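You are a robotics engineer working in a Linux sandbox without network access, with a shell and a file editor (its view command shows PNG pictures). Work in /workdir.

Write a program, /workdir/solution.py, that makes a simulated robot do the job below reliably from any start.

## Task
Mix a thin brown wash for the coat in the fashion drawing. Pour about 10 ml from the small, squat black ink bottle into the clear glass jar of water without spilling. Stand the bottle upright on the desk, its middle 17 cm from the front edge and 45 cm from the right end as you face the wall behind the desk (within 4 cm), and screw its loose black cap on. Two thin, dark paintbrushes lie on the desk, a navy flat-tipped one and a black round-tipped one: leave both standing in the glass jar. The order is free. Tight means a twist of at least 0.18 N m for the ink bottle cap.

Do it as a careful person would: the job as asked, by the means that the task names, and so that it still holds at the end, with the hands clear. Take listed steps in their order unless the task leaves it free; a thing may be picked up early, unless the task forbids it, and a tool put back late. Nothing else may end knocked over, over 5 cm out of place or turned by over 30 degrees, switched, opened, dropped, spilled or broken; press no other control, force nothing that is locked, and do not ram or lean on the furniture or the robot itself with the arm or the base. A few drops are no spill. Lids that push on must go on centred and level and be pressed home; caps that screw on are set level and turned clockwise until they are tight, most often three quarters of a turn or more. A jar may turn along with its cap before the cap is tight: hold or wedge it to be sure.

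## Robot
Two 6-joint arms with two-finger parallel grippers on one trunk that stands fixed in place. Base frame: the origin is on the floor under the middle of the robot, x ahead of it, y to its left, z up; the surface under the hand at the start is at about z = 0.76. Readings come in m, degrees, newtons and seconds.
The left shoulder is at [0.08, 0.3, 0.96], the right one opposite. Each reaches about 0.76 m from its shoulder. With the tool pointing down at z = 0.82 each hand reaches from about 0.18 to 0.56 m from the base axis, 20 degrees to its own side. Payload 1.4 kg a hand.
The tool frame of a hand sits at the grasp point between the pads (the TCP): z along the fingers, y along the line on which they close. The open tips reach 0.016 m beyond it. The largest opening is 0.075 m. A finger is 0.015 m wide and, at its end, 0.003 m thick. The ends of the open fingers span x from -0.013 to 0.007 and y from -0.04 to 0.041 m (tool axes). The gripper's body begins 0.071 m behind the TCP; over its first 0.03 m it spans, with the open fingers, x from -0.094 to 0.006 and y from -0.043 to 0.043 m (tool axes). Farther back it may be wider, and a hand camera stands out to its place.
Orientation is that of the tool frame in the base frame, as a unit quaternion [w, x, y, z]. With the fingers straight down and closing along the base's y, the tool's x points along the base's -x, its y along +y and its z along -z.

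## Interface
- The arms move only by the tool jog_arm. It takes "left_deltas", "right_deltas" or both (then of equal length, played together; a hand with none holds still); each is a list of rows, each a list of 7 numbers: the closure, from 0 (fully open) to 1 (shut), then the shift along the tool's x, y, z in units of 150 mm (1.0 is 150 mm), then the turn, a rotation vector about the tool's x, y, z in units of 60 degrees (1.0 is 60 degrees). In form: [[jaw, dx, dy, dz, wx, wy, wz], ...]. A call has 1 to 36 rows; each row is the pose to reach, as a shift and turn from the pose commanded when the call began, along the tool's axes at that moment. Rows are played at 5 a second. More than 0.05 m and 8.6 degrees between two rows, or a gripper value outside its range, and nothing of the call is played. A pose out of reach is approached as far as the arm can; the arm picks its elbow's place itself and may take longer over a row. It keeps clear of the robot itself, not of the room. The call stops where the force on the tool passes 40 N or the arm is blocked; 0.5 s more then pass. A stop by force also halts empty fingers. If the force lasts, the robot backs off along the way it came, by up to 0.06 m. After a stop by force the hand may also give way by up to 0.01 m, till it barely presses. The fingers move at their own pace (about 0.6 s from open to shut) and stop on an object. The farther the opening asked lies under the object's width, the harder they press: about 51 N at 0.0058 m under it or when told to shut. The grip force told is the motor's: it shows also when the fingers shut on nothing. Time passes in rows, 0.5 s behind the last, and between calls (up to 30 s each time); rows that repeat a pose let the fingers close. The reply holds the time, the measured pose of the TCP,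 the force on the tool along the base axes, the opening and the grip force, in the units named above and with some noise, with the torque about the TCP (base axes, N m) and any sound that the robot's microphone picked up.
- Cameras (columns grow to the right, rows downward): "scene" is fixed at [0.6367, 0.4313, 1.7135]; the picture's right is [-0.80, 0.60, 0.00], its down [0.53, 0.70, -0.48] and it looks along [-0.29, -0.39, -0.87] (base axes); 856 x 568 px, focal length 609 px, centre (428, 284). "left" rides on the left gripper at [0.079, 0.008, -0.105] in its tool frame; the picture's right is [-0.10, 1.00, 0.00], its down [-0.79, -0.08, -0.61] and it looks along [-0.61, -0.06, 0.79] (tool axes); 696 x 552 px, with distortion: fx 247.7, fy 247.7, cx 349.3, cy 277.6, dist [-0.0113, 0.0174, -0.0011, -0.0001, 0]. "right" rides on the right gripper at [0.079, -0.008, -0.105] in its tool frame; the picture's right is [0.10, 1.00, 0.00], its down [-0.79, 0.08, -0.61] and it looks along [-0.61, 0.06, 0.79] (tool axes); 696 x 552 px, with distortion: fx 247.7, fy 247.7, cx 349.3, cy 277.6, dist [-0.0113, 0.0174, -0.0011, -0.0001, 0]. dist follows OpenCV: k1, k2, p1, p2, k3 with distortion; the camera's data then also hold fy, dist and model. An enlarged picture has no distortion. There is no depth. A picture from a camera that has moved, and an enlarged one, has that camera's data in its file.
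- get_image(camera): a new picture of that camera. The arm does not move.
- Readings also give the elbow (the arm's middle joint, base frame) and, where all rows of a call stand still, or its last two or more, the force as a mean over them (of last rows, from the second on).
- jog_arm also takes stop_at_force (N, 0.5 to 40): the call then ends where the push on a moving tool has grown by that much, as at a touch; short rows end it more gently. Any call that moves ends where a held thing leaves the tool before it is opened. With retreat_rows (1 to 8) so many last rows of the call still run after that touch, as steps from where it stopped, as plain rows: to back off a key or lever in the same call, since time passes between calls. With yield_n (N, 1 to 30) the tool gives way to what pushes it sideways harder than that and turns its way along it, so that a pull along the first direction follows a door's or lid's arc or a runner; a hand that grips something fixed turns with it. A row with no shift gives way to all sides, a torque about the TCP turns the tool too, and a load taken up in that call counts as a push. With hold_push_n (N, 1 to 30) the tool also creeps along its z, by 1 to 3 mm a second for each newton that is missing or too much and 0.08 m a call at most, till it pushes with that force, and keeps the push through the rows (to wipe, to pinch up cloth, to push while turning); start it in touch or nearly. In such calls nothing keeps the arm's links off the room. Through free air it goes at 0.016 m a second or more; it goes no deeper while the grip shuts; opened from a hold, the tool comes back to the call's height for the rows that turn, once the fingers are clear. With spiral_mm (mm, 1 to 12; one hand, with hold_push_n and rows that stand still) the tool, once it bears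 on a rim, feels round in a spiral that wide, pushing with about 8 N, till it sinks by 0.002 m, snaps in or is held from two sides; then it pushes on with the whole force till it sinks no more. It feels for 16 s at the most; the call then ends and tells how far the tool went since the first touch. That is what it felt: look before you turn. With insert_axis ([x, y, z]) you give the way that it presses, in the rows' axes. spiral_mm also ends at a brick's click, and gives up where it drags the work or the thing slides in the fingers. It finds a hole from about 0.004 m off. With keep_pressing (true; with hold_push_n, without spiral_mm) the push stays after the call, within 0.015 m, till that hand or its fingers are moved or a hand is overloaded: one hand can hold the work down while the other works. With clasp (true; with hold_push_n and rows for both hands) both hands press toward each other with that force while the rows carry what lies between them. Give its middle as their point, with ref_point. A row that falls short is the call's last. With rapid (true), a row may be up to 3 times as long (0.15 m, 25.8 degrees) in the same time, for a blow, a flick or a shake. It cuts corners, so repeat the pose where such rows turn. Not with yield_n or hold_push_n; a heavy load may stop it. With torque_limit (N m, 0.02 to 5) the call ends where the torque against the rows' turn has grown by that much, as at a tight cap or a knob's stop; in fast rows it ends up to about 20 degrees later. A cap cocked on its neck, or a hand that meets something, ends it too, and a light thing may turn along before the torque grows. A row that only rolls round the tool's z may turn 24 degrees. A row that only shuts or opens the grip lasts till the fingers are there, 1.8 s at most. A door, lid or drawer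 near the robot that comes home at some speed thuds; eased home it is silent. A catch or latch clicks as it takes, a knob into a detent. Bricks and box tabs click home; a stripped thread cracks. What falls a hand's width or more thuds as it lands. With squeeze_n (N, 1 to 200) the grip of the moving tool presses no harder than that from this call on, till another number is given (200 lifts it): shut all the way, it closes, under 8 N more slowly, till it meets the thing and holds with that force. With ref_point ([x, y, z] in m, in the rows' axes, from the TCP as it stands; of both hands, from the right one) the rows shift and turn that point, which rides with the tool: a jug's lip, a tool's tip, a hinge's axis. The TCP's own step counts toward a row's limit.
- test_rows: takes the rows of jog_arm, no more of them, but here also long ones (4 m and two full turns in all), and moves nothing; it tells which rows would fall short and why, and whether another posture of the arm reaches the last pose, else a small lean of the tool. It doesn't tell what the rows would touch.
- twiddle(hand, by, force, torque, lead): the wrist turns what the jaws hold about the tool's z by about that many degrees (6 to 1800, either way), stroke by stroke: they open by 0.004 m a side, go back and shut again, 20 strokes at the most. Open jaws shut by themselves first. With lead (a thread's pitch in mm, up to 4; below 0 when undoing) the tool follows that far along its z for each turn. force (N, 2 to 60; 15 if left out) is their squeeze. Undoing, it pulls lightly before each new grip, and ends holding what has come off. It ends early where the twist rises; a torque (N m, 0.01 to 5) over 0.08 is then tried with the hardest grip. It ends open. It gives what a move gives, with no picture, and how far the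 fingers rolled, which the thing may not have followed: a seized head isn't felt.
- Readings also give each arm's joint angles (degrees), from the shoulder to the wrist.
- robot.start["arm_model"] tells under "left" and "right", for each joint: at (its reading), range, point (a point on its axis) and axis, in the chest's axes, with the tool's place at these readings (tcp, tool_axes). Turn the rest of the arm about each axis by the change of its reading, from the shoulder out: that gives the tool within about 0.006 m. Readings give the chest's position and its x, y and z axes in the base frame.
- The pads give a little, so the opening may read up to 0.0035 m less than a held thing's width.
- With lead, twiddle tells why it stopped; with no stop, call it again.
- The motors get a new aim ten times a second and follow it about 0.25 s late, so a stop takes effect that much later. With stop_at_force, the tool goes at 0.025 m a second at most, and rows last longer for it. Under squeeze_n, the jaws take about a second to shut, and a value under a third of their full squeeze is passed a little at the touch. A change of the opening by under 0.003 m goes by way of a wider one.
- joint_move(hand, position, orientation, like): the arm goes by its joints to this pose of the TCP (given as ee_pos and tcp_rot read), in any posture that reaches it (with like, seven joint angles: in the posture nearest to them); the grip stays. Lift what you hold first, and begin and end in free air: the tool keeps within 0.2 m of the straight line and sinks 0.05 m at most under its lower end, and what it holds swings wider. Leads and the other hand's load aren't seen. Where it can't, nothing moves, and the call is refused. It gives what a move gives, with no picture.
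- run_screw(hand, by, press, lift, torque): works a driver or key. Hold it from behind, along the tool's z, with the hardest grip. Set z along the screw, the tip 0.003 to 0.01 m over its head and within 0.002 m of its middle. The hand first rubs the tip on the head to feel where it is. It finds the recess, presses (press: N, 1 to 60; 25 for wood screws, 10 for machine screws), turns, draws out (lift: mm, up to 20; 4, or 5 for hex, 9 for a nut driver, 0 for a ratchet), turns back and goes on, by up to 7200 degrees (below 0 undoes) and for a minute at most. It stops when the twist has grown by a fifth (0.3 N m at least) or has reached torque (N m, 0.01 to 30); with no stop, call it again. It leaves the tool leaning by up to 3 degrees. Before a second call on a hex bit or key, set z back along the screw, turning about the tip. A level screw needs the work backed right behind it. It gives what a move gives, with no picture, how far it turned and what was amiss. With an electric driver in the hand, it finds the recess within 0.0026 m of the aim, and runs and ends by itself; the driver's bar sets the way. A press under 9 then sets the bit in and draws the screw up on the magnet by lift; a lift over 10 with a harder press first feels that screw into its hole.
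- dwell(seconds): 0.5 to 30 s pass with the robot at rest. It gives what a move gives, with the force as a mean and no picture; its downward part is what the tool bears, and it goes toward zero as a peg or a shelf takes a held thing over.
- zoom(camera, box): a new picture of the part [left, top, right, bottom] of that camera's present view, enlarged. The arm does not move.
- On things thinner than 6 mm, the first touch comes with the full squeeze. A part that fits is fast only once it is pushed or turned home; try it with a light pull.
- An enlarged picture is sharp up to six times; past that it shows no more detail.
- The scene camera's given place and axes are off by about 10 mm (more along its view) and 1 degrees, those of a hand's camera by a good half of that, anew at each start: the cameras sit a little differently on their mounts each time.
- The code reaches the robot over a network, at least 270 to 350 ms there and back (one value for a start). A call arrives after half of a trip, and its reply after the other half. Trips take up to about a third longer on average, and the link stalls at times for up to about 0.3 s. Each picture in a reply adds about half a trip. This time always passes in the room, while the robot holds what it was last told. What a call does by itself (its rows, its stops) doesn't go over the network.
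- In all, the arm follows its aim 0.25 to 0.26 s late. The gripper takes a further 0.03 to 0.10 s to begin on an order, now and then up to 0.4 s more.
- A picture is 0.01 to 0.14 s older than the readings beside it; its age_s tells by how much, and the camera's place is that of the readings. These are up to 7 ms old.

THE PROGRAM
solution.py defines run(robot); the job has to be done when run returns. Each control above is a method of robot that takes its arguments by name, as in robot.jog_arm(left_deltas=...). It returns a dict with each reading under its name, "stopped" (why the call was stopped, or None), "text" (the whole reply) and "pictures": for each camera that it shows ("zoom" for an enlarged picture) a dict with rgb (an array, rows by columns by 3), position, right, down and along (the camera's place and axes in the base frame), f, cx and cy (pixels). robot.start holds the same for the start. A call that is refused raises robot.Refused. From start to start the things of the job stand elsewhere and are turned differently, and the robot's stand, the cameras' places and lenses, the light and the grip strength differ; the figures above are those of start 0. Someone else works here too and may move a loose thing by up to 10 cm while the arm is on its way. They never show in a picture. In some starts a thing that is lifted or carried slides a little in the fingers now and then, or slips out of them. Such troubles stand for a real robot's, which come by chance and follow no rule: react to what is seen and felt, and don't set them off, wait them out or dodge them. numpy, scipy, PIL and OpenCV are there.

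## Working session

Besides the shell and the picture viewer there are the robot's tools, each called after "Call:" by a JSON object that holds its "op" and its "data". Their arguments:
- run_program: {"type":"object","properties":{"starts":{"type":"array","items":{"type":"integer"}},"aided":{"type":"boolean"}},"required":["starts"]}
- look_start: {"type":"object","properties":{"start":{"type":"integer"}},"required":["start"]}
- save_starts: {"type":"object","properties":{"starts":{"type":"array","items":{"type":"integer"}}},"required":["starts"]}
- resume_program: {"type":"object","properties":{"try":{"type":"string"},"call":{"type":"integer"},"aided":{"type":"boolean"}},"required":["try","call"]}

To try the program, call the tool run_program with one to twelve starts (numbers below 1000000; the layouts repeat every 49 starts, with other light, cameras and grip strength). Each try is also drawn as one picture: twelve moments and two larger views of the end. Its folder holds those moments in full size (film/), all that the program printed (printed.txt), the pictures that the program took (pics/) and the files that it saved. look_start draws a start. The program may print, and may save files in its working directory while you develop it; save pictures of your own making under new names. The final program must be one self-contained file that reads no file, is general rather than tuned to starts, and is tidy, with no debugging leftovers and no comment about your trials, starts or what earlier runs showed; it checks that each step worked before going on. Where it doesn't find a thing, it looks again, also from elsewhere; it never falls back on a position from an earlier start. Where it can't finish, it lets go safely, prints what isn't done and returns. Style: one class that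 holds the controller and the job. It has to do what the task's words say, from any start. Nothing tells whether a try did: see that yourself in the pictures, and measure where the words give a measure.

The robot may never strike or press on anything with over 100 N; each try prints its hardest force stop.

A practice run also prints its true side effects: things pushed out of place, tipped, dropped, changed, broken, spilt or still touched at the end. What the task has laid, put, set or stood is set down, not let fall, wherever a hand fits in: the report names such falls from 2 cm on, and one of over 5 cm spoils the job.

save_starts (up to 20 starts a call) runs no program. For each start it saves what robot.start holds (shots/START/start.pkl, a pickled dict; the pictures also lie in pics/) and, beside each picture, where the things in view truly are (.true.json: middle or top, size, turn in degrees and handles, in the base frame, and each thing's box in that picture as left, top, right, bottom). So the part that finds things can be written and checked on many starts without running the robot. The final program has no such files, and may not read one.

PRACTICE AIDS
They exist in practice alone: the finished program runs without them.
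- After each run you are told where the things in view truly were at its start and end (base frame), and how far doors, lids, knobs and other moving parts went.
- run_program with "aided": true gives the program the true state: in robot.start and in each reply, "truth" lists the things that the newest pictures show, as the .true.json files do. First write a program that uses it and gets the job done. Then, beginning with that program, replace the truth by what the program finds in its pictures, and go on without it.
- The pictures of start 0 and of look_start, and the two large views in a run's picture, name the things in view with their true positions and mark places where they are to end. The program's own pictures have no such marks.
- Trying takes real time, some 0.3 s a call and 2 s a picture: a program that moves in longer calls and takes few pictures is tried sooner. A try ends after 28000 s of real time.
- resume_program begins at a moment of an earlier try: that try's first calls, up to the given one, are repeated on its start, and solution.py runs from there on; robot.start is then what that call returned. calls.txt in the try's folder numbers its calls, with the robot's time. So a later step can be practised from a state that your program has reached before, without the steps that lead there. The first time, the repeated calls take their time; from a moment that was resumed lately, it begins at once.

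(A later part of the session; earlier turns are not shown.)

Call:
{"op": "run_program", "data": {"starts": [1032,1065,1069,1071,1037,1040,1043]}}

```text
start 1032: the program ran to its end; ended at 675 s after 322 calls; force stops 0; side effects: none; picture: runs/037_start1032/film.png
truly, at the start (base frame, m): ink bottle middle [0.484, -0.055, 0.784], turned -64.0 degrees; jar of clean water middle [0.477, 0.092, 0.814], turned 78.0 degrees; front right of the desk top [0.38, -0.25, 0.76], turned -90.0 degrees; navy flat brush middle [0.319, 0.12, 0.763], turned -90.0 degrees; black round brush middle [0.48, 0.32, 0.763], turned 90.0 degrees; green sketching pencil middle [0.555, -0.214, 0.764], turned 7.0 degrees; eraser middle [0.55, -0.4, 0.766], turned -70.0 degrees; blunt red pencil middle [0.587, -0.225, 0.764], turned 6.0 degrees; cap of the burnt sienna tube middle [0.593, 0.519, 0.772], turned -90.0 degrees; hair dryer middle [0.735, -0.321, 0.787], turned -91.0 degrees; coat study middle [0.695, 0.288, 0.76], its own corners [[0.548, 0.395, 0.76], [0.545, 0.185, 0.76], [0.842, 0.181, 0.76], [0.845, 0.391, 0.76]], 100% lying open; ink bottle cap middle [0.664, 0.092, 0.766], turned -90.0 degrees; hair dryer's key middle [0.749, -0.366, 0.804], slid to -0.0 (shut 0.0, open 0.002); navy fine liner middle [0.656, 0.06, 0.765], turned -48.0 degrees; long yellow brush middle [0.656, 0.044, 0.765], turned 132.0 degrees; green paint palette middle [0.705, 0.502, 0.762], turned -91.0 degrees
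truly, at the end (base frame, m): ink bottle middle [0.398, -0.096, 0.784], turned -6.0 degrees; jar of clean water middle [0.477, 0.092, 0.814], turned 78.0 degrees; front right of the desk top [0.38, -0.25, 0.76], turned -90.0 degrees; navy flat brush middle [0.471, 0.11, 0.851], turned 126.0 degrees; black round brush middle [0.484, 0.089, 0.832], turned 64.0 degrees; cap of the olive green tube middle [0.563, 0.689, 0.775], turned -101.0 degrees; cap of the burnt sienna tube middle [0.593, 0.519, 0.772], turned -90.0 degrees; tube of olive green paint middle [0.616, 0.679, 0.768], turned -101.0 degrees; cap of the burnt umber tube middle [0.553, 0.815, 0.775], turned -94.0 degrees; eraser middle [0.55, -0.4, 0.766], turned -70.0 degrees; cap of the yellow ochre tube middle [0.591, 0.752, 0.775], turned -88.0 degrees
truly, parts that move: hair dryer's key slides from 0 (shut) to 2 (open) mm: -0 at the start, -0 to -0 on the way, -0 at the end; warm lamp head turns from -35 (shut) to 35 (open) degrees: -0 at the start, -0 to -0 on the way, -0 at the end
.5] M [-0.08, -0.01, 0.38] open 0.0258 0.0445
[238 497s] close right bottle  sup 0.70 [-1.1 -1.3 -0.4] [ 0. -0.  0.] at [ 0.403 -0.096  0.758] tilt 0.0 
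DUMP stand_bottle240 after call 240 t 509.4
[240 509s] > stand_bottle
DUMP stand_brush240 after call 240 t 509.4
[240 509s] > stand_brush black brush
[240 509s] > pick left black brush
[241 509s] jar [None] [-0.2  1.3 -0. ] [([-0.0, 1.0], 0.58)] steep [0.72] shown [1.0] 
[251 524s] close left black brush  sup 0.73 [-0.  -0.2 -0.1] [ 0.1 -0.   0. ] at [0.407 0.321 0.762] tilt 90.0 
[262 540s] press 2.5 [-0.5, -0.6, 0.7] M [0.01, 0.02, 0.01] z 16.4
[263 543s] shut left 0.0024 36.9 tip z 0.9
[263 543s] hold left black brush 0.0024 36.9 lean 10 F [4.7, 0.2, 1.2]
[264 544s] press 0 [2.2, 0.1, 0.6] M [0.01, 0.02, 0.01] z 2.5
[267 554s] swivel [None] 1.0 best 0.83 at 2.0 open 0.0024 believed [0.497 0.078 0.965] tilt 15 
[268 554s] jar [None] [-0.4  1.2 -0. ] [([-0.0, 1.0], 0.47)] steep [0.72] shown [1.0] 
[272 561s] jar [None] [-0.2  1.4 -0. ] [([-0.0, 1.0], 0.44)] steep [0.72] shown [1.0] 
[272 561s] jar seen True
[272 561s] > let_go left
[274 568s] > observe left
[277 573s] > observe left
[282 586s] standing black brush True tilt 27
DUMP stand_brush282 after call 282 t 586.3
[282 586s] > stand_brush navy brush
[282 586s] > pick right navy brush
[283 586s] jar [None] [-0.2  1.4 -0. ] [([-0.0, 1.0], 0.59)] steep [0.72] shown [1.0] 
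[288 601s] close right navy brush  sup 0.75 [-0.  -1.  -1.6] [-0.7 -0.  -0. ] at [0.425 0.119 0.762] tilt 90.0 
[301 619s] press 2.5 [-2.4, -4.5, 0.3] M [0.01, -0.08, -0.05] z 16.4
[302 622s] shut right 0.0034 36.5 tip z 0.6
[302 622s] hold right navy brush 0.0034 36.5 lean 0 F [-1.3, -3.0, 0.5]
[303 623s] press 0 [1.6, 3.6, -0.1] M [-0.01, 0.05, -0.01] z 2.5
[307 636s] swivel [None] 0.5 best 1.00 at 0.5 open 0.0034 believed [0.482 0.105 0.988] tilt 7 
[308 636s] jar [None] [-0.3  1.3 -0. ] [([-0.0, 1.0], 0.58)] steep [0.72] shown [1.0] 
[310 641s] jar [None] [-0.3  1.3 -0. ] [([-0.0, 1.0], 0.5)] steep [0.72] shown [1.0] 
[310 641s] jar seen True
[310 641s] > let_go right
[313 654s] > observe left
[316 660s] > observe left
[321 673s] standing navy brush True tilt 32
[321 673s] > check_bottle
DUMP stand_bottle322 after call 322 t 673.4
[322 673s] > stand_bottle
The job is done.
[322 673s] END {'bottle in its place', 'cap on', 'navy brush in the jar', 'desk surveyed', 'cap screwed down', 'cap tight', 'bottle seen in its place', 'ink poured', 'black brush in the jar'} [0.147 0.453 0.758]

start 1065: the program ran to its end; ended at 933 s after 414 calls; force stops 0; side effects: none; picture: runs/037_start1065/film.png
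truly, at the start (base frame, m): ink bottle middle [0.444, -0.275, 0.784], turned -26.0 degrees; jar of clean water middle [0.483, -0.087, 0.814], turned -174.0 degrees; front right of the desk top [0.38, -0.35, 0.76], turned -90.0 degrees; navy flat brush middle [0.319, 0.02, 0.763], turned -90.0 degrees; black round brush middle [0.48, 0.22, 0.763], turned 90.0 degrees; green sketching pencil middle [0.555, -0.314, 0.764], turned 7.0 degrees; blunt red pencil middle [0.587, -0.325, 0.764], turned 6.0 degrees; eraser middle [0.55, -0.5, 0.766], turned -70.0 degrees; coat study middle [0.695, 0.188, 0.76], its own corners [[0.548, 0.295, 0.76], [0.545, 0.085, 0.76], [0.842, 0.081, 0.76], [0.845, 0.291, 0.76]], 100% lying open; green paint palette middle [0.705, 0.402, 0.762], turned -91.0 degrees; hair dryer middle [0.735, -0.421, 0.787], turned -91.0 degrees; cap of the olive green tube middle [0.563, 0.589, 0.775], turned -101.0 degrees; tube of olive green paint middle [0.616, 0.579, 0.768], turned -101.0 degrees; long yellow brush middle [0.656, -0.056, 0.765], turned 132.0 degrees; charcoal pencil middle [0.678, -0.082, 0.764], turned -37.0 degrees; navy fine liner middle [0.656, -0.04, 0.765], turned -48.0 degrees
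truly, at the end (base frame, m): ink bottle middle [0.419, -0.198, 0.784], turned -150.0 degrees; jar of clean water middle [0.483, -0.087, 0.814], turned -174.0 degrees; front right of the desk top [0.38, -0.35, 0.76], turned -90.0 degrees; navy flat brush middle [0.5, -0.09, 0.85], turned -93.0 degrees; black round brush middle [0.481, -0.105, 0.839], turned 0.0 degrees; eraser middle [0.55, -0.5, 0.766], turned -70.0 degrees
truly, parts that move: hair dryer's key slides from 0 (shut) to 2 (open) mm: -0 at the start, -0 to -0 on the way, -0 at the end; warm lamp head turns from -35 (shut) to 35 (open) degrees: -0 at the start, -0 to -0 on the way, -0 at the end
sh 0.017 0.2 lean 1 F [1.6, 1.6, 0.9]
Traceback (most recent call last):
  File "solution.py", line 1768, in pick
    self.hold(hand, name, self.where[name])
    ~~~~~~~~~^^^^^^^^^^^^^^^^^^^^^^^^^^^^^^
  File "solution.py", line 2592, in hold
    try: return super().hold(hand, name, *a, **k)
                ~~~~~~~~~~~~^^^^^^^^^^^^^^^^^^^^^
  File "solution.py", line 1717, in hold
    self.shut(hand, name, WIDTHS[name])
    ~~~~~~~~~^^^^^^^^^^^^^^^^^^^^^^^^^^
  File "solution.py", line 1713, in shut
    raise RuntimeError(f'the {hand} hand has missed the {name}')
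RuntimeError: the right hand has missed the navy brush
Trouble: the right hand has missed the navy brush.
DUMP trouble315 after call 315 t 680.9
DUMP stand_brush319 after call 319 t 691.5
[319 692s] > stand_brush navy brush
[319 692s] > look_around
DUMP stock357 after call 357 t 782.5
[357 782s] jar [None, None, None, None] [ 0. -0. -0.] [([0.0, -0.0], 0.72)] steep [0.83, 0.83, 0.83] shown [0.21, 1.0, 0.0] 
[357 782s] stock {'jar': [0.482, -0.084, 0.76], 'bottle': [0.42, -0.195, 0.76], 'navy brush': [0.434, -0.032, 0.762]} level 0.8225 cap z None
[357 782s] > observe right
[360 800s] > observe right
[366 820s] standing navy brush False False
[366 820s] > pick left navy brush
[367 820s] jar [None] [-1.7 -2.2 -0. ] [([-2.0, -2.0], 0.64)] steep [0.83] shown [1.0] 
[371 833s] close left navy brush  sup 0.61 [-0.  -0.6  0. ] [-0. -0.  0.] at [ 0.434 -0.032  0.762] tilt 90.0 
[380 846s] press 2.5 [0.2, 0.9, 0.1] M [-0.01, 0.0, 0.0] z 16.2
[381 849s] shut left 0.0034 34.4 tip z 0.1
[381 849s] hold left navy brush 0.0034 34.4 lean 1 F [0.2, -0.6, 0.1]
[382 850s] press 0 [-1.2, 3.4, 0.7] M [-0.01, 0.04, -0.04] z 2.2
[386 863s] > observe right
[391 876s] swivel ['right'] 2.5 best 1.00 at 3.0 open 0.0034 believed [ 0.492 -0.084  0.988] tilt 7 
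[392 876s] jar [None] [-1.7 -2.1 -0. ] [([-2.0, -2.0], 0.64)] steep [0.83] shown [1.0] 
[397 884s] > observe right
[402 902s] jar ['right'] [ 0.7  3.8 -0. ] [([1.0, 4.0], 0.36)] steep [0.9] shown [0.88] 
[402 902s] jar seen True
[402 902s] > let_go left
[405 914s] > observe right
[408 920s] > observe right
[413 932s] standing navy brush True tilt 32
[413 932s] > check_bottle
DUMP stand_bottle414 after call 414 t 931.7
[414 932s] > stand_bottle
The job is done.
[414 932s] END {'black brush in the jar', 'desk surveyed', 'bottle in its place', 'ink poured', 'navy brush in the jar', 'bottle seen in its place', 'cap screwed down', 'cap tight', 'cap on'} [0.17  0.451 0.76 ]

start 1069: the program ran to its end; ended at 1034 s after 475 calls; force stops 0; side effects: none; picture: runs/037_start1069/film.png
truly, at the start (base frame, m): ink bottle middle [0.538, -0.29, 0.784], turned -23.0 degrees; jar of clean water middle [0.527, 0.051, 0.814], turned 60.0 degrees; front right of the desk top [0.43, -0.3, 0.76], turned -90.0 degrees; navy flat brush middle [0.369, 0.07, 0.763], turned -90.0 degrees; black round brush middle [0.53, 0.27, 0.763], turned 90.0 degrees; green sketching pencil middle [0.605, -0.264, 0.764], turned 7.0 degrees; blunt red pencil middle [0.637, -0.275, 0.764], turned 6.0 degrees; eraser middle [0.6, -0.45, 0.766], turned -70.0 degrees; coat study middle [0.745, 0.238, 0.76], its own corners [[0.598, 0.345, 0.76], [0.595, 0.135, 0.76], [0.892, 0.131, 0.76], [0.895, 0.341, 0.76]], 100% lying open; hair dryer middle [0.785, -0.371, 0.787], turned -91.0 degrees; green paint palette middle [0.755, 0.452, 0.762], turned -91.0 degrees; cap of the olive green tube middle [0.613, 0.639, 0.775], turned -101.0 degrees; hair dryer's key middle [0.799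, -0.416, 0.804], slid to -0.0 (shut 0.0, open 0.002); ink bottle cap middle [0.714, 0.042, 0.766], turned -90.0 degrees; tube of olive green paint middle [0.666, 0.629, 0.768], turned -101.0 degrees; long yellow brush middle [0.706, -0.006, 0.765], turned 132.0 degrees
truly, at the end (base frame, m): ink bottle middle [0.47, -0.15, 0.784], turned -88.0 degrees; jar of clean water middle [0.527, 0.051, 0.814], turned 60.0 degrees; front right of the desk top [0.43, -0.3, 0.76], turned -90.0 degrees; navy flat brush middle [0.513, 0.041, 0.85], turned 128.0 degrees; black round brush middle [0.538, 0.041, 0.837], turned 45.0 degrees; eraser middle [0.6, -0.45, 0.766], turned -70.0 degrees
truly, parts that move: hair dryer's key slides from 0 (shut) to 2 (open) mm: -0 at the start, -0 to -0 on the way, -0 at the end; warm lamp head turns from -35 (shut) to 35 (open) degrees: -0 at the start, -0 to -0 on the way, -0 at the end
 -0.5, -1.4]
Traceback (most recent call last):
  File "solution.py", line 1768, in pick
    self.hold(hand, name, self.where[name])
    ~~~~~~~~~^^^^^^^^^^^^^^^^^^^^^^^^^^^^^^
  File "solution.py", line 2592, in hold
    try: return super().hold(hand, name, *a, **k)
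                ~~~~~~~~~~~~^^^^^^^^^^^^^^^^^^^^^
  File "solution.py", line 1717, in hold
    self.shut(hand, name, WIDTHS[name])
    ~~~~~~~~~^^^^^^^^^^^^^^^^^^^^^^^^^^
  File "solution.py", line 1713, in shut
    raise RuntimeError(f'the {hand} hand has missed the {name}')
RuntimeError: the left hand has missed the navy brush
Trouble: the left hand has missed the navy brush.
DUMP trouble368 after call 368 t 762.7
DUMP stand_brush372 after call 372 t 772.9
[372 773s] > stand_brush navy brush
[372 773s] > look_around
DUMP stock411 after call 411 t 870.0
[411 870s] jar [None, None, None, None] [ 0.1 -0.  -0. ] [([0.0, -0.0], 0.69)] steep [0.87, 0.87, 0.87] shown [0.0, 1.0, 1.0] 
[411 870s] stock {'jar': [0.52, 0.053, 0.76], 'bottle': [0.464, -0.148, 0.76], 'navy brush': [0.443, 0.072, 0.762]} level 0.8227 cap z None
[411 870s] > observe left
[414 888s] > observe left
[419 900s] standing navy brush False False
[419 900s] > pick left navy brush
[420 900s] jar [None] [-2.2 -1.2  0. ] [([-2.0, -1.0], 0.43)] steep [0.87] shown [1.0] 
[423 910s] close left navy brush  sup 0.86 [-0.  -0.4 -0.1] [-0.1 -0.   0. ] at [0.443 0.072 0.762] tilt 90.0 
[434 925s] press 2.5 [-3.2, 2.1, 2.8] M [0.0, -0.05, 0.08] z 14.3
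[435 928s] shut left 0.0028 31.6 tip z -1.6
[435 928s] hold left navy brush 0.0028 31.6 lean 1 F [-0.1, 0.2, 0.6]
[436 929s] press 0 [-0.5, 2.0, 0.4] M [0.0, 0.01, -0.02] z 2.7
[439 938s] > observe right
[444 954s] swivel ['right'] 0.5 best 0.83 at 0.5 open 0.0028 believed [0.492 0.027 0.98 ] tilt 23 
[445 954s] > observe right
[450 968s] jar ['right'] [2.  1.1 0. ] [([2.0, 1.0], 0.36)] steep [0.88] shown [1.0] 
[457 977s] > observe right
[463 999s] jar ['right'] [ 1.2  1.1 -0. ] [([1.0, 1.0], 0.55)] steep [0.76] shown [1.0] 
[463 999s] jar seen True
[463 999s] > let_go left
[465 1005s] > observe left
[469 1017s] > observe left
[474 1032s] standing navy brush True tilt 31
[474 1032s] > check_bottle
DUMP stand_bottle475 after call 475 t 1031.9
[475 1032s] > stand_bottle
The job is done.
[475 1032s] END {'cap on', 'cap tight', 'navy brush in the jar', 'bottle in its place', 'black brush in the jar', 'bottle seen in its place', 'ink poured', 'desk surveyed', 'cap screwed down'} [0.171 0.451 0.76 ]

start 1071: the program ran to its end; ended at 769 s after 363 calls; force stops 1, the hardest at 40 N; side effects: none; picture: runs/037_start1071/film.png
truly, at the start (base frame, m): ink bottle middle [0.428, -0.2, 0.784], turned -146.0 degrees; jar of clean water middle [0.409, 0.156, 0.814], turned -170.0 degrees; front right of the desk top [0.33, -0.3, 0.76], turned -90.0 degrees; navy flat brush middle [0.269, 0.07, 0.763], turned -90.0 degrees; black round brush middle [0.43, 0.27, 0.763], turned 90.0 degrees; green sketching pencil middle [0.505, -0.264, 0.764], turned 7.0 degrees; blunt red pencil middle [0.537, -0.275, 0.764], turned 6.0 degrees; eraser middle [0.5, -0.45, 0.766], turned -70.0 degrees; cap of the burnt sienna tube middle [0.543, 0.469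, 0.772], turned -90.0 degrees; hair dryer middle [0.685, -0.371, 0.787], turned -91.0 degrees; coat study middle [0.645, 0.238, 0.76], its own corners [[0.498, 0.345, 0.76], [0.495, 0.135, 0.76], [0.792, 0.131, 0.76], [0.795, 0.341, 0.76]], 100% lying open; green paint palette middle [0.655, 0.452, 0.762], turned -91.0 degrees; hair dryer's key middle [0.699, -0.416, 0.804], slid to -0.0 (shut 0.0, open 0.002); ink bottle cap middle [0.614, 0.042, 0.766], turned -90.0 degrees; charcoal pencil middle [0.628, -0.032, 0.764], turned -37.0 degrees; long yellow brush middle [0.606, -0.006, 0.765], turned 132.0 degrees
truly, at the end (base frame, m): ink bottle middle [0.38, -0.152, 0.784], turned -21.0 degrees; jar of clean water middle [0.409, 0.156, 0.814], turned -170.0 degrees; front right of the desk top [0.33, -0.3, 0.76], turned -90.0 degrees; navy flat brush middle [0.427, 0.157, 0.851], turned 24.0 degrees; black round brush middle [0.41, 0.136, 0.84], turned 29.0 degrees; cap of the olive green tube middle [0.513, 0.639, 0.775], turned -101.0 degrees; eraser middle [0.5, -0.45, 0.766], turned -70.0 degrees; cap of the burnt umber tube middle [0.503, 0.765, 0.775], turned -94.0 degrees; tube of olive green paint middle [0.566, 0.629, 0.768], turned -101.0 degrees; cap of the yellow ochre tube middle [0.541, 0.702, 0.775], turned -88.0 degrees; cap of the burnt sienna tube middle [0.543, 0.469, 0.772], turned -90.0 degrees; tube of burnt umber paint middle [0.557, 0.761, 0.768], turned -94.0 degrees; tube of yellow ochre paint middle [0.595, 0.704, 0.768], turned -88.0 degrees; cap of the titanium white tube middle [0.525, 0.828, 0.775], turned -91.0 degrees; cap of the lemon yellow tube middle [0.508, 0.881, 0.775], turned -75.0 degrees; tube of titanium white paint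 middle [0.579, 0.827, 0.768], turned -91.0 degrees
truly, parts that move: hair dryer's key slides from 0 (shut) to 2 (open) mm: -0 at the start, -0 to -0 on the way, -0 at the end; warm lamp head turns from -35 (shut) to 35 (open) degrees: -0 at the start, -0 to -0 on the way, -0 at the end
 21
DUMP stand_brush286 after call 286 t 606.2
[286 606s] > stand_brush navy brush
[286 606s] > carry navy brush
[286 606s] > pick left navy brush
[287 606s] jar [None] [-2.  -1.8  0. ] [([-2.0, -2.0], 0.35)] steep [0.85] shown [1.0] 
[291 620s] close left navy brush  sup 0.76 [ 0.  -0.6 -0.3] [-0.1 -0.   0. ] at [0.367 0.068 0.762] tilt 90.0 
[300 633s] press 2.5 [-0.8, 2.7, 4.1] M [-0.1, -0.1, -0.04] z 15.6
[301 636s] shut left 0.004 35.4 tip z -0.5
[301 636s] hold left navy brush 0.004 35.4 lean 0 F [-0.9, 0.9, 1.4]
[302 638s] press 0 [-0.8, 0.8, -0.4] M [0.0, -0.04, 0.04] z 4.6
[303 640s] > put left
[311 660s] press 4 [1.6, -1.0, 7.6] M [-0.1, -0.07, -0.01] z 2.8
[312 661s] press 0.5 [-2.5, -0.4, 1.3] M [0.09, 0.04, -0.04] z 3.5
[312 661s] > let_go left
[314 664s] press 0 [-2.7, 0.0, 0.4] M [0.04, 0.02, -0.03] z 16.3
[316 667s] close left navy brush  sup 0.93 [0.  2.7 0.5] [ 0.7 -0.  -0. ] at [0.387 0.349 0.762] tilt 90.0 
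[316 667s] > pick left navy brush
[317 667s] jar [None] [-2.  -1.8  0. ] [([-2.0, -2.0], 0.34)] steep [0.85] shown [1.0] 
[321 678s] close left navy brush  sup 1.00 [ 0.  -1.6 -1. ] [-0.2  0.  -0. ] at [0.386 0.348 0.762] tilt 90.0 
[334 696s] UNSETTLED left 1.6 [-1.2 -0.9  0. ] q [ 40.   35.8 106.   40.7  -1.2 -63.1] lead [ 0.3 -0.8  0.  -0.6 -0.7  0.8] F [-1.7, -1.5, -0.9] time_s: 695.6
[335 697s] press 2.5 [-0.5, 1.0, 0.4] M [0.01, 0.01, -0.03] z 17.5
[336 700s] shut left 0.0032 35.3 tip z 1.2
[336 700s] hold left navy brush 0.0032 35.3 lean 1 F [-0.2, -0.3, 0.9]
[337 702s] press 0 [-2.4, -0.2, 0.8] M [0.08, -0.01, -0.02] z 3.9
[341 714s] swivel [None] -0.5 best 0.66 at -0.5 open 0.0032 believed [0.419 0.155 0.987] tilt 8 
[342 714s] jar [None] [-2.2 -1.7  0. ] [([-2.0, -2.0], 0.34)] steep [0.85] shown [1.0] 
[345 721s] jar [None] [26.4 17.2  0. ] [([-18.0, -10.0], 0.23), ([-2.0, -3.0], 0.56), ([26.0, 17.0], 0.63)] steep [0.85] shown [1.0] 
[345 721s] > observe right
[352 745s] jar [None, 'right'] [1.1 0.  0. ] [([1.0, 0.0], 0.32)] steep [0.85, 0.86] shown [1.0, 1.0] 
[352 745s] jar seen True
[352 745s] > let_go left
[354 751s] > observe left
[357 756s] > observe left
[362 768s] standing navy brush True tilt 29
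[362 768s] > check_bottle
DUMP stand_bottle363 after call 363 t 767.5
[363 768s] > stand_bottle
The job is done.
[363 768s] END {'desk surveyed', 'black brush in the jar', 'navy brush in the jar', 'cap tight', 'ink poured', 'cap on', 'bottle in its place', 'cap screwed down', 'bottle seen in its place'} [0.182 0.447 0.759]

start 1037: the program ran to its end; ended at 1130 s after 488 calls; force stops 0; side effects: none; picture: runs/037_start1037/film.png
truly, at the start (base frame, m): ink bottle middle [0.507, -0.291, 0.784], turned 101.0 degrees; jar of clean water middle [0.489, 0.085, 0.814], turned -70.0 degrees; front right of the desk top [0.43, -0.35, 0.76], turned -90.0 degrees; navy flat brush middle [0.369, 0.02, 0.763], turned -90.0 degrees; black round brush middle [0.53, 0.22, 0.763], turned 90.0 degrees; green sketching pencil middle [0.605, -0.314, 0.764], turned 7.0 degrees; blunt red pencil middle [0.637, -0.325, 0.764], turned 6.0 degrees; eraser middle [0.6, -0.5, 0.766], turned -70.0 degrees; cap of the olive green tube middle [0.613, 0.589, 0.775], turned -101.0 degrees; coat study middle [0.745, 0.188, 0.76], its own corners [[0.598, 0.295, 0.76], [0.595, 0.085, 0.76], [0.892, 0.081, 0.76], [0.895, 0.291, 0.76]], 100% lying open; green paint palette middle [0.755, 0.402, 0.762], turned -91.0 degrees; hair dryer middle [0.785, -0.421, 0.787], turned -91.0 degrees; tube of olive green paint middle [0.666, 0.579, 0.768], turned -101.0 degrees; long yellow brush middle [0.706, -0.056, 0.765], turned 132.0 degrees; charcoal pencil middle [0.728, -0.082, 0.764], turned -37.0 degrees; navy fine liner middle [0.706, -0.04, 0.765], turned -48.0 degrees
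truly, at the end (base frame, m): ink bottle middle [0.467, -0.197, 0.784], turned 153.0 degrees; jar of clean water middle [0.489, 0.085, 0.814], turned -70.0 degrees; front right of the desk top [0.43, -0.35, 0.76], turned -90.0 degrees; navy flat brush middle [0.489, 0.071, 0.852], turned -146.0 degrees; black round brush middle [0.489, 0.076, 0.833], turned 45.0 degrees; eraser middle [0.6, -0.5, 0.766], turned -70.0 degrees
truly, parts that move: hair dryer's key slides from 0 (shut) to 2 (open) mm: -0 at the start, -0 to -0 on the way, -0 at the end; warm lamp head turns from -35 (shut) to 35 (open) degrees: -0 at the start, -0 to -0 on the way, -0 at the end
  File "solution.py", line 2592, in hold
    try: return super().hold(hand, name, *a, **k)
                ~~~~~~~~~~~~^^^^^^^^^^^^^^^^^^^^^
  File "solution.py", line 1717, in hold
    self.shut(hand, name, WIDTHS[name])
    ~~~~~~~~~^^^^^^^^^^^^^^^^^^^^^^^^^^
  File "solution.py", line 1713, in shut
    raise RuntimeError(f'the {hand} hand has missed the {name}')
RuntimeError: the left hand has missed the navy brush
Trouble: the left hand has missed the navy brush.
DUMP trouble382 after call 382 t 871.0
DUMP stand_brush386 after call 386 t 881.9
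[386 882s] > stand_brush navy brush
[386 882s] > look_around
DUMP stock425 after call 425 t 970.4
[425 970s] jar [None, None, None, None] [0.  0.1 0. ] [([0.0, 0.0], 0.72)] steep [0.86, 0.86, 0.86] shown [0.0, 1.0, 0.17] 
[425 970s] stock {'jar': [0.494, 0.088, 0.76], 'bottle': [0.474, -0.194, 0.76], 'navy brush': [0.533, -0.025, 0.762]} level 0.8226 cap z None
[425 970s] > observe left
[428 989s] > observe left
[433 1002s] standing navy brush False False
[433 1002s] > pick left navy brush
[434 1002s] jar [None] [-1.8 -2.1  0. ] [([-2.0, -2.0], 0.45)] steep [0.86] shown [1.0] 
[438 1014s] close left navy brush  sup 0.83 [-0.  -0.4 -0.1] [-0.2 -0.  -0. ] at [ 0.534 -0.026  0.762] tilt 90.0 
[451 1033s] UNSETTLED left 1.7 [ 1.5 -0.3 -0.7] q [-47.8  44.4  88.3  33.5 -13.1 -43.9] lead [-0.2  0.6 -0.3  0.  -0.  -0.2] F [1.7, -2.5, -0.2] time_s: 1033.2
[452 1035s] press 2.5 [-2.1, 3.2, 3.1] M [-0.04, -0.04, -0.03] z 16.8
[453 1038s] shut left 0.0031 33.5 tip z 1.7
[453 1038s] hold left navy brush 0.0031 33.5 lean 19 F [-1.0, 1.5, 2.2]
[454 1039s] press 0 [1.0, -0.4, 0.8] M [0.04, 0.0, 0.02] z 2.9
[458 1051s] > observe right
[463 1067s] swivel ['right'] 0.75 best 0.98 at 1.0 open 0.0031 believed [0.493 0.078 0.987] tilt 7 
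[464 1067s] > observe right
[469 1083s] jar ['right'] [1.9 1.6 0. ] [([2.0, 2.0], 0.34)] steep [0.89] shown [1.0] 
[472 1088s] > observe right
[477 1104s] jar ['right'] [3.4 2.  0. ] [([3.0, 2.0], 0.34)] steep [0.85] shown [1.0] 
[477 1104s] jar seen True
[477 1104s] > let_go left
[479 1109s] > observe left
[482 1116s] > observe left
[487 1128s] standing navy brush True tilt 26
[487 1128s] > check_bottle
DUMP stand_bottle488 after call 488 t 1128.3
[488 1128s] > stand_bottle
The job is done.
[488 1128s] END {'navy brush in the jar', 'cap screwed down', 'cap tight', 'desk surveyed', 'black brush in the jar', 'bottle in its place', 'bottle seen in its place', 'ink poured', 'cap on'} [0.169 0.452 0.76 ]

start 1040: the program ran to its end; ended at 718 s after 354 calls; force stops 1, the hardest at 40 N; side effects: none; picture: runs/037_start1040/film.png
truly, at the start (base frame, m): ink bottle middle [0.457, -0.323, 0.784], turned -146.0 degrees; jar of clean water middle [0.411, 0.126, 0.814], turned -21.0 degrees; front right of the desk top [0.38, -0.3, 0.76], turned -90.0 degrees; navy flat brush middle [0.319, 0.07, 0.763], turned -90.0 degrees; black round brush middle [0.48, 0.27, 0.763], turned 90.0 degrees; green sketching pencil middle [0.555, -0.264, 0.764], turned 7.0 degrees; blunt red pencil middle [0.587, -0.275, 0.764], turned 6.0 degrees; eraser middle [0.55, -0.45, 0.766], turned -70.0 degrees; cap of the burnt sienna tube middle [0.593, 0.469, 0.772], turned -90.0 degrees; coat study middle [0.695, 0.238, 0.76], its own corners [[0.548, 0.345, 0.76], [0.545, 0.135, 0.76], [0.842, 0.131, 0.76], [0.845, 0.341, 0.76]], 100% lying open; hair dryer middle [0.735, -0.371, 0.787], turned -91.0 degrees; green paint palette middle [0.705, 0.452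, 0.762], turned -91.0 degrees; hair dryer's key middle [0.749, -0.416, 0.804], slid to -0.0 (shut 0.0, open 0.002); ink bottle cap middle [0.664, 0.042, 0.766], turned -90.0 degrees; cap of the olive green tube middle [0.563, 0.639, 0.775], turned -101.0 degrees; long yellow brush middle [0.656, -0.006, 0.765], turned 132.0 degrees
truly, at the end (base frame, m): ink bottle middle [0.417, -0.148, 0.784], turned 115.0 degrees; jar of clean water middle [0.411, 0.126, 0.814], turned -21.0 degrees; front right of the desk top [0.38, -0.3, 0.76], turned -90.0 degrees; navy flat brush middle [0.431, 0.111, 0.858], turned 3.0 degrees; black round brush middle [0.418, 0.115, 0.835], turned 19.0 degrees; cap of the olive green tube middle [0.563, 0.639, 0.775], turned -101.0 degrees; eraser middle [0.55, -0.45, 0.766], turned -70.0 degrees; cap of the burnt umber tube middle [0.553, 0.765, 0.775], turned -94.0 degrees; cap of the yellow ochre tube middle [0.591, 0.702, 0.775], turned -88.0 degrees; tube of olive green paint middle [0.616, 0.629, 0.768], turned -101.0 degrees; cap of the burnt sienna tube middle [0.593, 0.469, 0.772], turned -90.0 degrees; tube of burnt umber paint middle [0.607, 0.761, 0.768], turned -94.0 degrees; cap of the titanium white tube middle [0.575, 0.828, 0.775], turned -91.0 degrees
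truly, parts that move: hair dryer's key slides from 0 (shut) to 2 (open) mm: -0 at the start, -0 to -0 on the way, -0 at the end; warm lamp head turns from -35 (shut) to 35 (open) degrees: -0 at the start, -0 to -0 on the way, -0 at the end
4s] close left black brush  sup 0.76 [-0.  -0.5 -0.1] [ 0.1 -0.   0. ] at [0.403 0.265 0.762] tilt 90.0 
[284 565s] press 2.5 [1.9, -0.9, 3.1] M [-0.02, 0.04, 0.05] z 16.9
[285 568s] shut left 0.0022 36.6 tip z 0.9
[285 568s] hold left black brush 0.0022 36.6 lean 10 F [-5.5, -0.4, 3.4]
[286 569s] press 0 [10.5, -1.7, 0.1] M [0.07, -0.01, 0.01] z 2.3
[289 578s] swivel [None] None best 0.50 at -0.5 open 0.0022 believed [0.426 0.109 0.965] tilt 15 
[289 578s] > observe right
[294 593s] swivel [None, 'right'] -0.75 best 1.47 at -1.0 open 0.0022 believed [0.426 0.109 0.965] tilt 15 
[295 593s] jar [None] [ 0.  -0.4 -0. ] [([0.0, -0.0], 0.43)] steep [0.86] shown [1.0] 
[299 600s] jar [None] [ 0.5 -0.1 -0. ] [([0.0, -0.0], 0.38)] steep [0.86] shown [0.71] 
[299 600s] jar seen True
[299 600s] > let_go left
[301 605s] > observe left
[304 612s] > observe left
[309 624s] standing black brush True tilt 26
DUMP stand_brush309 after call 309 t 623.6
[309 624s] > stand_brush navy brush
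[309 624s] > pick left navy brush
[310 624s] jar [None] [ 0.3 -0.1  0. ] [([0.0, -0.0], 0.42)] steep [0.86] shown [1.0] 
[313 633s] close left navy brush  sup 0.79 [-0.  -0.1  0. ] [-0.2 -0.   0. ] at [0.418 0.065 0.762] tilt 90.0 
[329 652s] UNSETTLED left 2.9 [ 1.9 -1.8  1.1] q [-47.3  25.2 122.7  26.7 -10.  -42.5] lead [-0.   0.4 -0.6  0.7  0.2  0.1] F [-1.9, 1.6, 0.0] time_s: 652.5
[330 654s] press 2.5 [-0.9, 0.1, 0.8] M [0.0, -0.03, 0.04] z 17.0
[331 657s] shut left 0.003 35.8 tip z 0.9
[331 657s] hold left navy brush 0.003 35.8 lean 10 F [-1.7, 1.7, 1.2]
[332 658s] press 0 [-1.3, 0.2, -1.4] M [-0.06, -0.02, 0.01] z 3.0
[335 669s] swivel [None] -0.5 best 0.66 at 0.0 open 0.003 believed [0.421 0.113 0.987] tilt 7 
[336 669s] jar [None] [ 0.3 -0.1  0. ] [([0.0, -0.0], 0.41)] steep [0.86] shown [1.0] 
[338 673s] jar [None] [-14.6   3.5   0. ] [([-15.0, 4.0], 0.38)] steep [0.86] shown [0.75] 
[338 673s] > observe right
[343 689s] jar [None, 'right'] [ 0.3 -0.2 -0. ] [([0.0, -0.0], 0.36)] steep [0.86, 0.83] shown [0.75, 1.0] 
[343 689s] jar seen True
[343 689s] > let_go left
[345 694s] > observe left
[348 703s] > observe left
[353 717s] standing navy brush True tilt 22
[353 717s] > check_bottle
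DUMP stand_bottle354 after call 354 t 717.1
[354 717s] > stand_bottle
The job is done.
[354 717s] END {'cap tight', 'desk surveyed', 'cap screwed down', 'ink poured', 'cap on', 'bottle seen in its place', 'bottle in its place', 'black brush in the jar', 'navy brush in the jar'} [0.167 0.449 0.759]

start 1043: the program ran to its end; ended at 1664 s after 689 calls; force stops 1, the hardest at 40 N; side effects: none; picture: runs/037_start1043/film.png
truly, at the start (base frame, m): ink bottle middle [0.471, -0.334, 0.784], turned 62.0 degrees; jar of clean water middle [0.406, -0.033, 0.814], turned 116.0 degrees; front right of the desk top [0.38, -0.3, 0.76], turned -90.0 degrees; navy flat brush middle [0.319, 0.07, 0.763], turned -90.0 degrees; black round brush middle [0.48, 0.27, 0.763], turned 90.0 degrees; green sketching pencil middle [0.555, -0.264, 0.764], turned 7.0 degrees; blunt red pencil middle [0.587, -0.275, 0.764], turned 6.0 degrees; eraser middle [0.55, -0.45, 0.766], turned -70.0 degrees; coat study middle [0.695, 0.238, 0.76], its own corners [[0.548, 0.345, 0.76], [0.545, 0.135, 0.76], [0.842, 0.131, 0.76], [0.845, 0.341, 0.76]], 100% lying open; hair dryer middle [0.735, -0.371, 0.787], turned -91.0 degrees; green paint palette middle [0.705, 0.452, 0.762], turned -91.0 degrees; hair dryer's key middle [0.749, -0.416, 0.804], slid to -0.0 (shut 0.0, open 0.002); cap of the olive green tube middle [0.563, 0.639, 0.775], turned -101.0 degrees; ink bottle cap middle [0.664, 0.042, 0.766], turned -90.0 degrees; long yellow brush middle [0.656, -0.006, 0.765], turned 132.0 degrees; charcoal pencil middle [0.678, -0.032, 0.764], turned -37.0 degrees
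truly, at the end (base frame, m): ink bottle middle [0.419, -0.149, 0.784], turned -79.0 degrees; jar of clean water middle [0.406, -0.033, 0.814], turned 116.0 degrees; front right of the desk top [0.38, -0.3, 0.76], turned -90.0 degrees; navy flat brush middle [0.463, -0.02, 0.833], turned 106.0 degrees; black round brush middle [0.411, -0.038, 0.832], turned 55.0 degrees; eraser middle [0.55, -0.45, 0.766], turned -70.0 degrees
truly, parts that move: hair dryer's key slides from 0 (shut) to 2 (open) mm: -0 at the start, -0 to -0 on the way, -0 at the end; warm lamp head turns from -35 (shut) to 35 (open) degrees: -0 at the start, -0 to -0 on the way, -0 at the end
olution.py", line 2262, in brush_plan
    grips = self.brush_grips(name)
  File "solution.py", line 2249, in brush_grips
    grasps, grips = self.grasps(name, np.arange(-30, 51, 10)), []
                    ~~~~~~~~~~~^^^^^^^^^^^^^^^^^^^^^^^^^^^^^^
  File "solution.py", line 1633, in grasps
    place, T = self.place(name), self.where[name]
               ~~~~~~~~~~^^^^^^
  File "solution.py", line 1476, in place
    raise RuntimeError(f'the {name} is not to be seen')
RuntimeError: the navy brush is not to be seen
Trouble: the navy brush is not to be seen.
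DUMP trouble600 after call 600 t 1436.0
DUMP stand_brush602 after call 602 t 1445.6
[602 1446s] > stand_brush navy brush
[602 1446s] > look_around
DUMP stock641 after call 641 t 1540.7
[641 1541s] jar [None, None, None, None] [-0.  -0.1  0. ] [([-0.0, -0.0], 0.57)] steep [0.86, 0.86, 0.86] shown [0.12, 1.0, 1.0] 
[641 1541s] stock {'jar': [0.407, -0.03, 0.76], 'bottle': [0.421, -0.145, 0.76]} level 0.8227 cap z None
[641 1541s] > observe right
[644 1560s] > observe right
[649 1572s] standing navy brush False False
[649 1572s] > look_around
DUMP stock689 after call 689 t 1664.0
[689 1664s] jar [None, None, None, None] [-0.3  0.3  0. ] [([-0.0, 0.0], 0.49)] steep [0.86, 0.86, 0.86] shown [0.12, 1.0, 1.0] 
[689 1664s] stock {'jar': [0.406, -0.029, 0.76], 'bottle': [0.421, -0.145, 0.76]} level 0.8227 cap z None
Traceback (most recent call last):
  File "solution.py", line 2262, in brush_plan
    grips = self.brush_grips(name)
  File "solution.py", line 2249, in brush_grips
    grasps, grips = self.grasps(name, np.arange(-30, 51, 10)), []
                    ~~~~~~~~~~~^^^^^^^^^^^^^^^^^^^^^^^^^^^^^^
  File "solution.py", line 1633, in grasps
    place, T = self.place(name), self.where[name]
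               ~~~~~~~~~~^^^^^^
  File "solution.py", line 1476, in place
    raise RuntimeError(f'the {name} is not to be seen')
RuntimeError: the navy brush is not to be seen
Trouble: the navy brush is not to be seen.
DUMP trouble689 after call 689 t 1664.0
Traceback (most recent call last):
  File "solution.py", line 2394, in work
    self.attempt(*step)
    ~~~~~~~~~~~~^^^^^^^
  File "solution.py", line 2623, in attempt
    if self.troubles > TROUBLES: raise SystemError('troubles')
                                 ^^^^^^^^^^^^^^^^^^^^^^^^^^^^^
SystemError: troubles
[689 1664s] END {'ink poured', 'cap on', 'cap tight', 'bottle in its place', 'desk surveyed', 'cap screwed down', 'black brush in the jar'} [0.17 0.45 0.76]
```

```bash
cd /workdir && grep -nE "Trouble|STOPPED|SOUND|JAR MOVED|jar seen False|ink arrived|look_around" runs/037_*/printed.txt
```

```text
runs/037_start1032/printed.txt:28:[104 251s] ink arrived True
runs/037_start1037/printed.txt:49:[154 383s] ink arrived True
runs/037_start1037/printed.txt:181:Trouble: the left hand has missed the navy brush.
runs/037_start1037/printed.txt:185:[386 882s] > look_around
runs/037_start1040/printed.txt:29:[108 253s] ink arrived True
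runs/037_start1040/printed.txt:54:[157 339s] STOPPED stopped in row 10 (right hand): the force on the tool passed its limit at 40 N (the readings are from after the stop); the commanded pose is now the measured one
runs/037_start1043/printed.txt:30:[114 285s] ink arrived True
runs/037_start1043/printed.txt:55:[173 385s] STOPPED stopped in row 10 (right hand): the force on the tool passed its limit at 40 N (the readings are from after the stop); the commanded pose is now the measured one
runs/037_start1043/printed.txt:113:[284 608s] STOPPED stopped in row 12 (left hand): the held thing left the tool; the commanded pose is now the measured one
runs/037_start1043/printed.txt:127:Trouble: the left hand was stopped: stopped in row 12 (left hand): the held thing left the tool; the commanded pose is now the measured one.
runs/037_start1043/printed.txt:131:[287 615s] > look_around
runs/037_start1043/printed.txt:184:Trouble: the navy brush is not to be seen in the jar.
runs/037_start1043/printed.txt:188:[426 962s] > look_around
runs/037_start1043/printed.txt:195:[473 1097s] > look_around
runs/037_start1043/printed.txt:211:Trouble: the navy brush is not to be seen.
runs/037_start1043/printed.txt:215:[514 1213s] > look_around
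runs/037_start1043/printed.txt:222:[560 1336s] > look_around
runs/037_start1043/printed.txt:238:Trouble: the navy brush is not to be seen.
runs/037_start1043/printed.txt:242:[602 1446s] > look_around
runs/037_start1043/printed.txt:249:[649 1572s] > look_around
runs/037_start1043/printed.txt:265:Trouble: the navy brush is not to be seen.
runs/037_start1065/printed.txt:29:[110 267s] ink arrived True
runs/037_start1065/printed.txt:140:Trouble: the right hand has missed the navy brush.
runs/037_start1065/printed.txt:144:[319 692s] > look_around
runs/037_start1069/printed.txt:29:[108 258s] ink arrived True
runs/037_start1069/printed.txt:164:Trouble: the left hand has missed the navy brush.
runs/037_start1069/printed.txt:168:[372 773s] > look_around
runs/037_start1071/printed.txt:29:[108 269s] ink arrived True
runs/037_start1071/printed.txt:53:[159 362s] STOPPED stopped in row 6 (right hand): the force on the tool passed its limit at 40 N (the readings are from after the stop); the commanded pose is now the measured one
```

```bash
cd /workdir && grep -vE "^  |Traceback|DUMP" runs/037_start1043/printed.txt | sed -n '/stand_brush black/,$p' | cut -c1-220
```

```text
[263 568s] > stand_brush black brush
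[263 568s] > pick left black brush
[265 576s] jar [None] [-0.2 -0.4 -0. ] [([-0.0, -0.0], 0.42)] steep [0.86] shown [1.0] 
[269 582s] close left black brush  sup 0.74 [-0.  -0.1  0. ] [ 0.4 -0.   0. ] at [0.401 0.273 0.762] tilt 90.0 
[280 598s] press 2.5 [1.4, -0.6, 1.4] M [-0.02, -0.04, -0.02] z 16.6
[281 601s] shut left 0.0024 36.6 tip z 0.7
[281 601s] hold left black brush 0.0024 36.6 lean 10 F [4.6, -0.2, 1.0]
[282 602s] press 0 [8.0, -0.6, -0.3] M [0.03, 0.02, -0.01] z 2.6
[284 608s] STOPPED stopped in row 12 (left hand): the held thing left the tool; the commanded pose is now the measured one
RuntimeError: the left hand was stopped: stopped in row 12 (left hand): the held thing left the tool; the commanded pose is now the measured one
Trouble: the left hand was stopped: stopped in row 12 (left hand): the held thing left the tool; the commanded pose is now the measured one.
[287 615s] > stand_brush black brush
[287 615s] > look_around
[326 708s] jar [None, None, None, None] [-0.3  0.5 -0. ] [([-0.0, 1.0], 0.57)] steep [0.86, 0.86, 0.86] shown [0.12, 1.0, 1.0] 
[326 708s] stock {'jar': [0.406, -0.029, 0.76], 'bottle': [0.421, -0.145, 0.76], 'black brush': [0.379, 0.243, 0.762], 'navy brush': [0.419, 0.073, 0.762]} level 0.8227 cap z None
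[326 708s] > observe right
[329 728s] > observe right
[335 746s] standing black brush False False
[335 746s] > pick left black brush
[336 746s] jar [None] [ 0.1 -0.9 -0. ] [([0.0, -1.0], 0.37)] steep [0.86] shown [1.0] 
[340 755s] close left black brush  sup 0.73 [-0.   0.   0.3] [ 0.2 -0.   0. ] at [0.38  0.243 0.762] tilt 90.0 
[352 772s] press 2.5 [-4.0, 1.6, 4.0] M [0.0, -0.06, -0.05] z 15.7
[353 775s] shut left 0.0024 36.2 tip z 0.2
[353 775s] hold left black brush 0.0024 36.2 lean 10 F [-0.4, 0.8, 1.9]
[354 776s] press 0 [2.0, 0.0, 0.7] M [-0.04, 0.01, -0.01] z 2.8
[358 791s] swivel [None] None best 0.50 at 0.0 open 0.0024 believed [ 0.421 -0.043  0.963] tilt 15 
[358 791s] > observe right
[363 805s] swivel [None, 'right'] 0.25 best 1.49 at 0.0 open 0.0024 believed [ 0.421 -0.043  0.963] tilt 15 
[364 805s] jar [None] [ 0.1 -0.9 -0. ] [([0.0, -1.0], 0.39)] steep [0.86] shown [1.0] 
[367 810s] > observe right
[372 824s] jar ['right'] [3.2 1.3 0. ] [([3.0, 1.0], 0.4)] steep [0.89] shown [1.0] 
[372 824s] jar seen True
[372 824s] > let_go left
[375 836s] > observe right
[378 844s] > observe right
[383 856s] standing black brush True tilt 28
[383 856s] > stand_brush navy brush
[383 856s] > pick left navy brush
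[384 856s] jar [None] [-2.  -1.5  0. ] [([-2.0, -1.0], 0.34)] steep [0.86] shown [1.0] 
[387 867s] close left navy brush  sup 0.91 [ 0.  -1.7 -1.3] [-0.2  0.  -0. ] at [0.421 0.071 0.762] tilt 90.0 
[392 876s] press 2.5 [3.4, -1.5, 0.4] M [-0.03, -0.01, 0.05] z 16.0
[393 879s] shut left 0.0032 36.3 tip z 0.2
[393 879s] hold left navy brush 0.0032 36.3 lean 1 F [0.3, -0.6, 0.9]
[394 880s] press 0 [0.9, 0.1, 0.7] M [-0.01, -0.01, -0.02] z 2.5
[398 893s] > observe right
[403 906s] > observe right
[409 917s] jar [None] [-2.  -1.4  0. ] [([-2.0, -1.0], 0.32)] steep [0.86] shown [1.0] 
[412 922s] jar [None] [-2.3 -1.6 -0. ] [([-2.0, -2.0], 0.29)] steep [0.86] shown [0.83] 
[412 922s] jar seen True
[412 922s] > let_go left
[416 939s] > observe right
[419 946s] > observe right
[424 960s] standing navy brush False False
RuntimeError: the navy brush is not to be seen in the jar
Trouble: the navy brush is not to be seen in the jar.
[426 962s] > stand_brush navy brush
[426 962s] > look_around
[465 1064s] jar [None, None, None, None] [ 0.3 -0.3  0. ] [([0.0, -0.0], 0.53)] steep [0.86, 0.86, 0.86] shown [0.12, 1.0, 1.0] 
[465 1064s] stock {'jar': [0.407, -0.029, 0.76], 'bottle': [0.421, -0.145, 0.76]} level 0.8227 cap z None
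[465 1064s] > observe right
[468 1084s] > observe right
[473 1097s] standing navy brush False False
[473 1097s] > look_around
[512 1199s] jar [None, None, None, None] [ 0.  -0.3  0. ] [([0.0, -0.0], 0.56)] steep [0.86, 0.86, 0.86] shown [0.12, 1.0, 1.0] 
[512 1199s] stock {'jar': [0.407, -0.03, 0.76], 'bottle': [0.421, -0.145, 0.76]} level 0.8227 cap z None
RuntimeError: the navy brush is not to be seen
Trouble: the navy brush is not to be seen.
[514 1213s] > stand_brush navy brush
[514 1213s] > look_around
[552 1302s] jar [None, None, None, None] [0.  0.3 0. ] [([0.0, 0.0], 0.51)] steep [0.86, 0.86, 0.86] shown [0.12, 1.0, 1.0] 
[552 1302s] stock {'jar': [0.407, -0.029, 0.76], 'bottle': [0.421, -0.145, 0.76]} level 0.8227 cap z None
[552 1302s] > observe right
[555 1323s] > observe right
[560 1336s] standing navy brush False False
[560 1336s] > look_around
[600 1436s] jar [None, None, None, None] [ 0.1 -0.1  0. ] [([0.0, -0.0], 0.54)] steep [0.86, 0.86, 0.86] shown [0.12, 1.0, 1.0] 
[600 1436s] stock {'jar': [0.407, -0.03, 0.76], 'bottle': [0.42, -0.145, 0.76]} level 0.8227 cap z None
RuntimeError: the navy brush is not to be seen
Trouble: the navy brush is not to be seen.
[602 1446s] > stand_brush navy brush
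[602 1446s] > look_around
[641 1541s] jar [None, None, None, None] [-0.  -0.1  0. ] [([-0.0, -0.0], 0.57)] steep [0.86, 0.86, 0.86] shown [0.12, 1.0, 1.0] 
[641 1541s] stock {'jar': [0.407, -0.03, 0.76], 'bottle': [0.421, -0.145, 0.76]} level 0.8227 cap z None
[641 1541s] > observe right
[644 1560s] > observe right
[649 1572s] standing navy brush False False
[649 1572s] > look_around
[689 1664s] jar [None, None, None, None] [-0.3  0.3  0. ] [([-0.0, 0.0], 0.49)] steep [0.86, 0.86, 0.86] shown [0.12, 1.0, 1.0] 
[689 1664s] stock {'jar': [0.406, -0.029, 0.76], 'bottle': [0.421, -0.145, 0.76]} level 0.8227 cap z None
RuntimeError: the navy brush is not to be seen
Trouble: the navy brush is not to be seen.
SystemError: troubles
[689 1664s] END {'ink poured', 'cap on', 'cap tight', 'bottle in its place', 'desk surveyed', 'cap screwed down', 'black brush in the jar'} [0.17 0.45 0.76]
```

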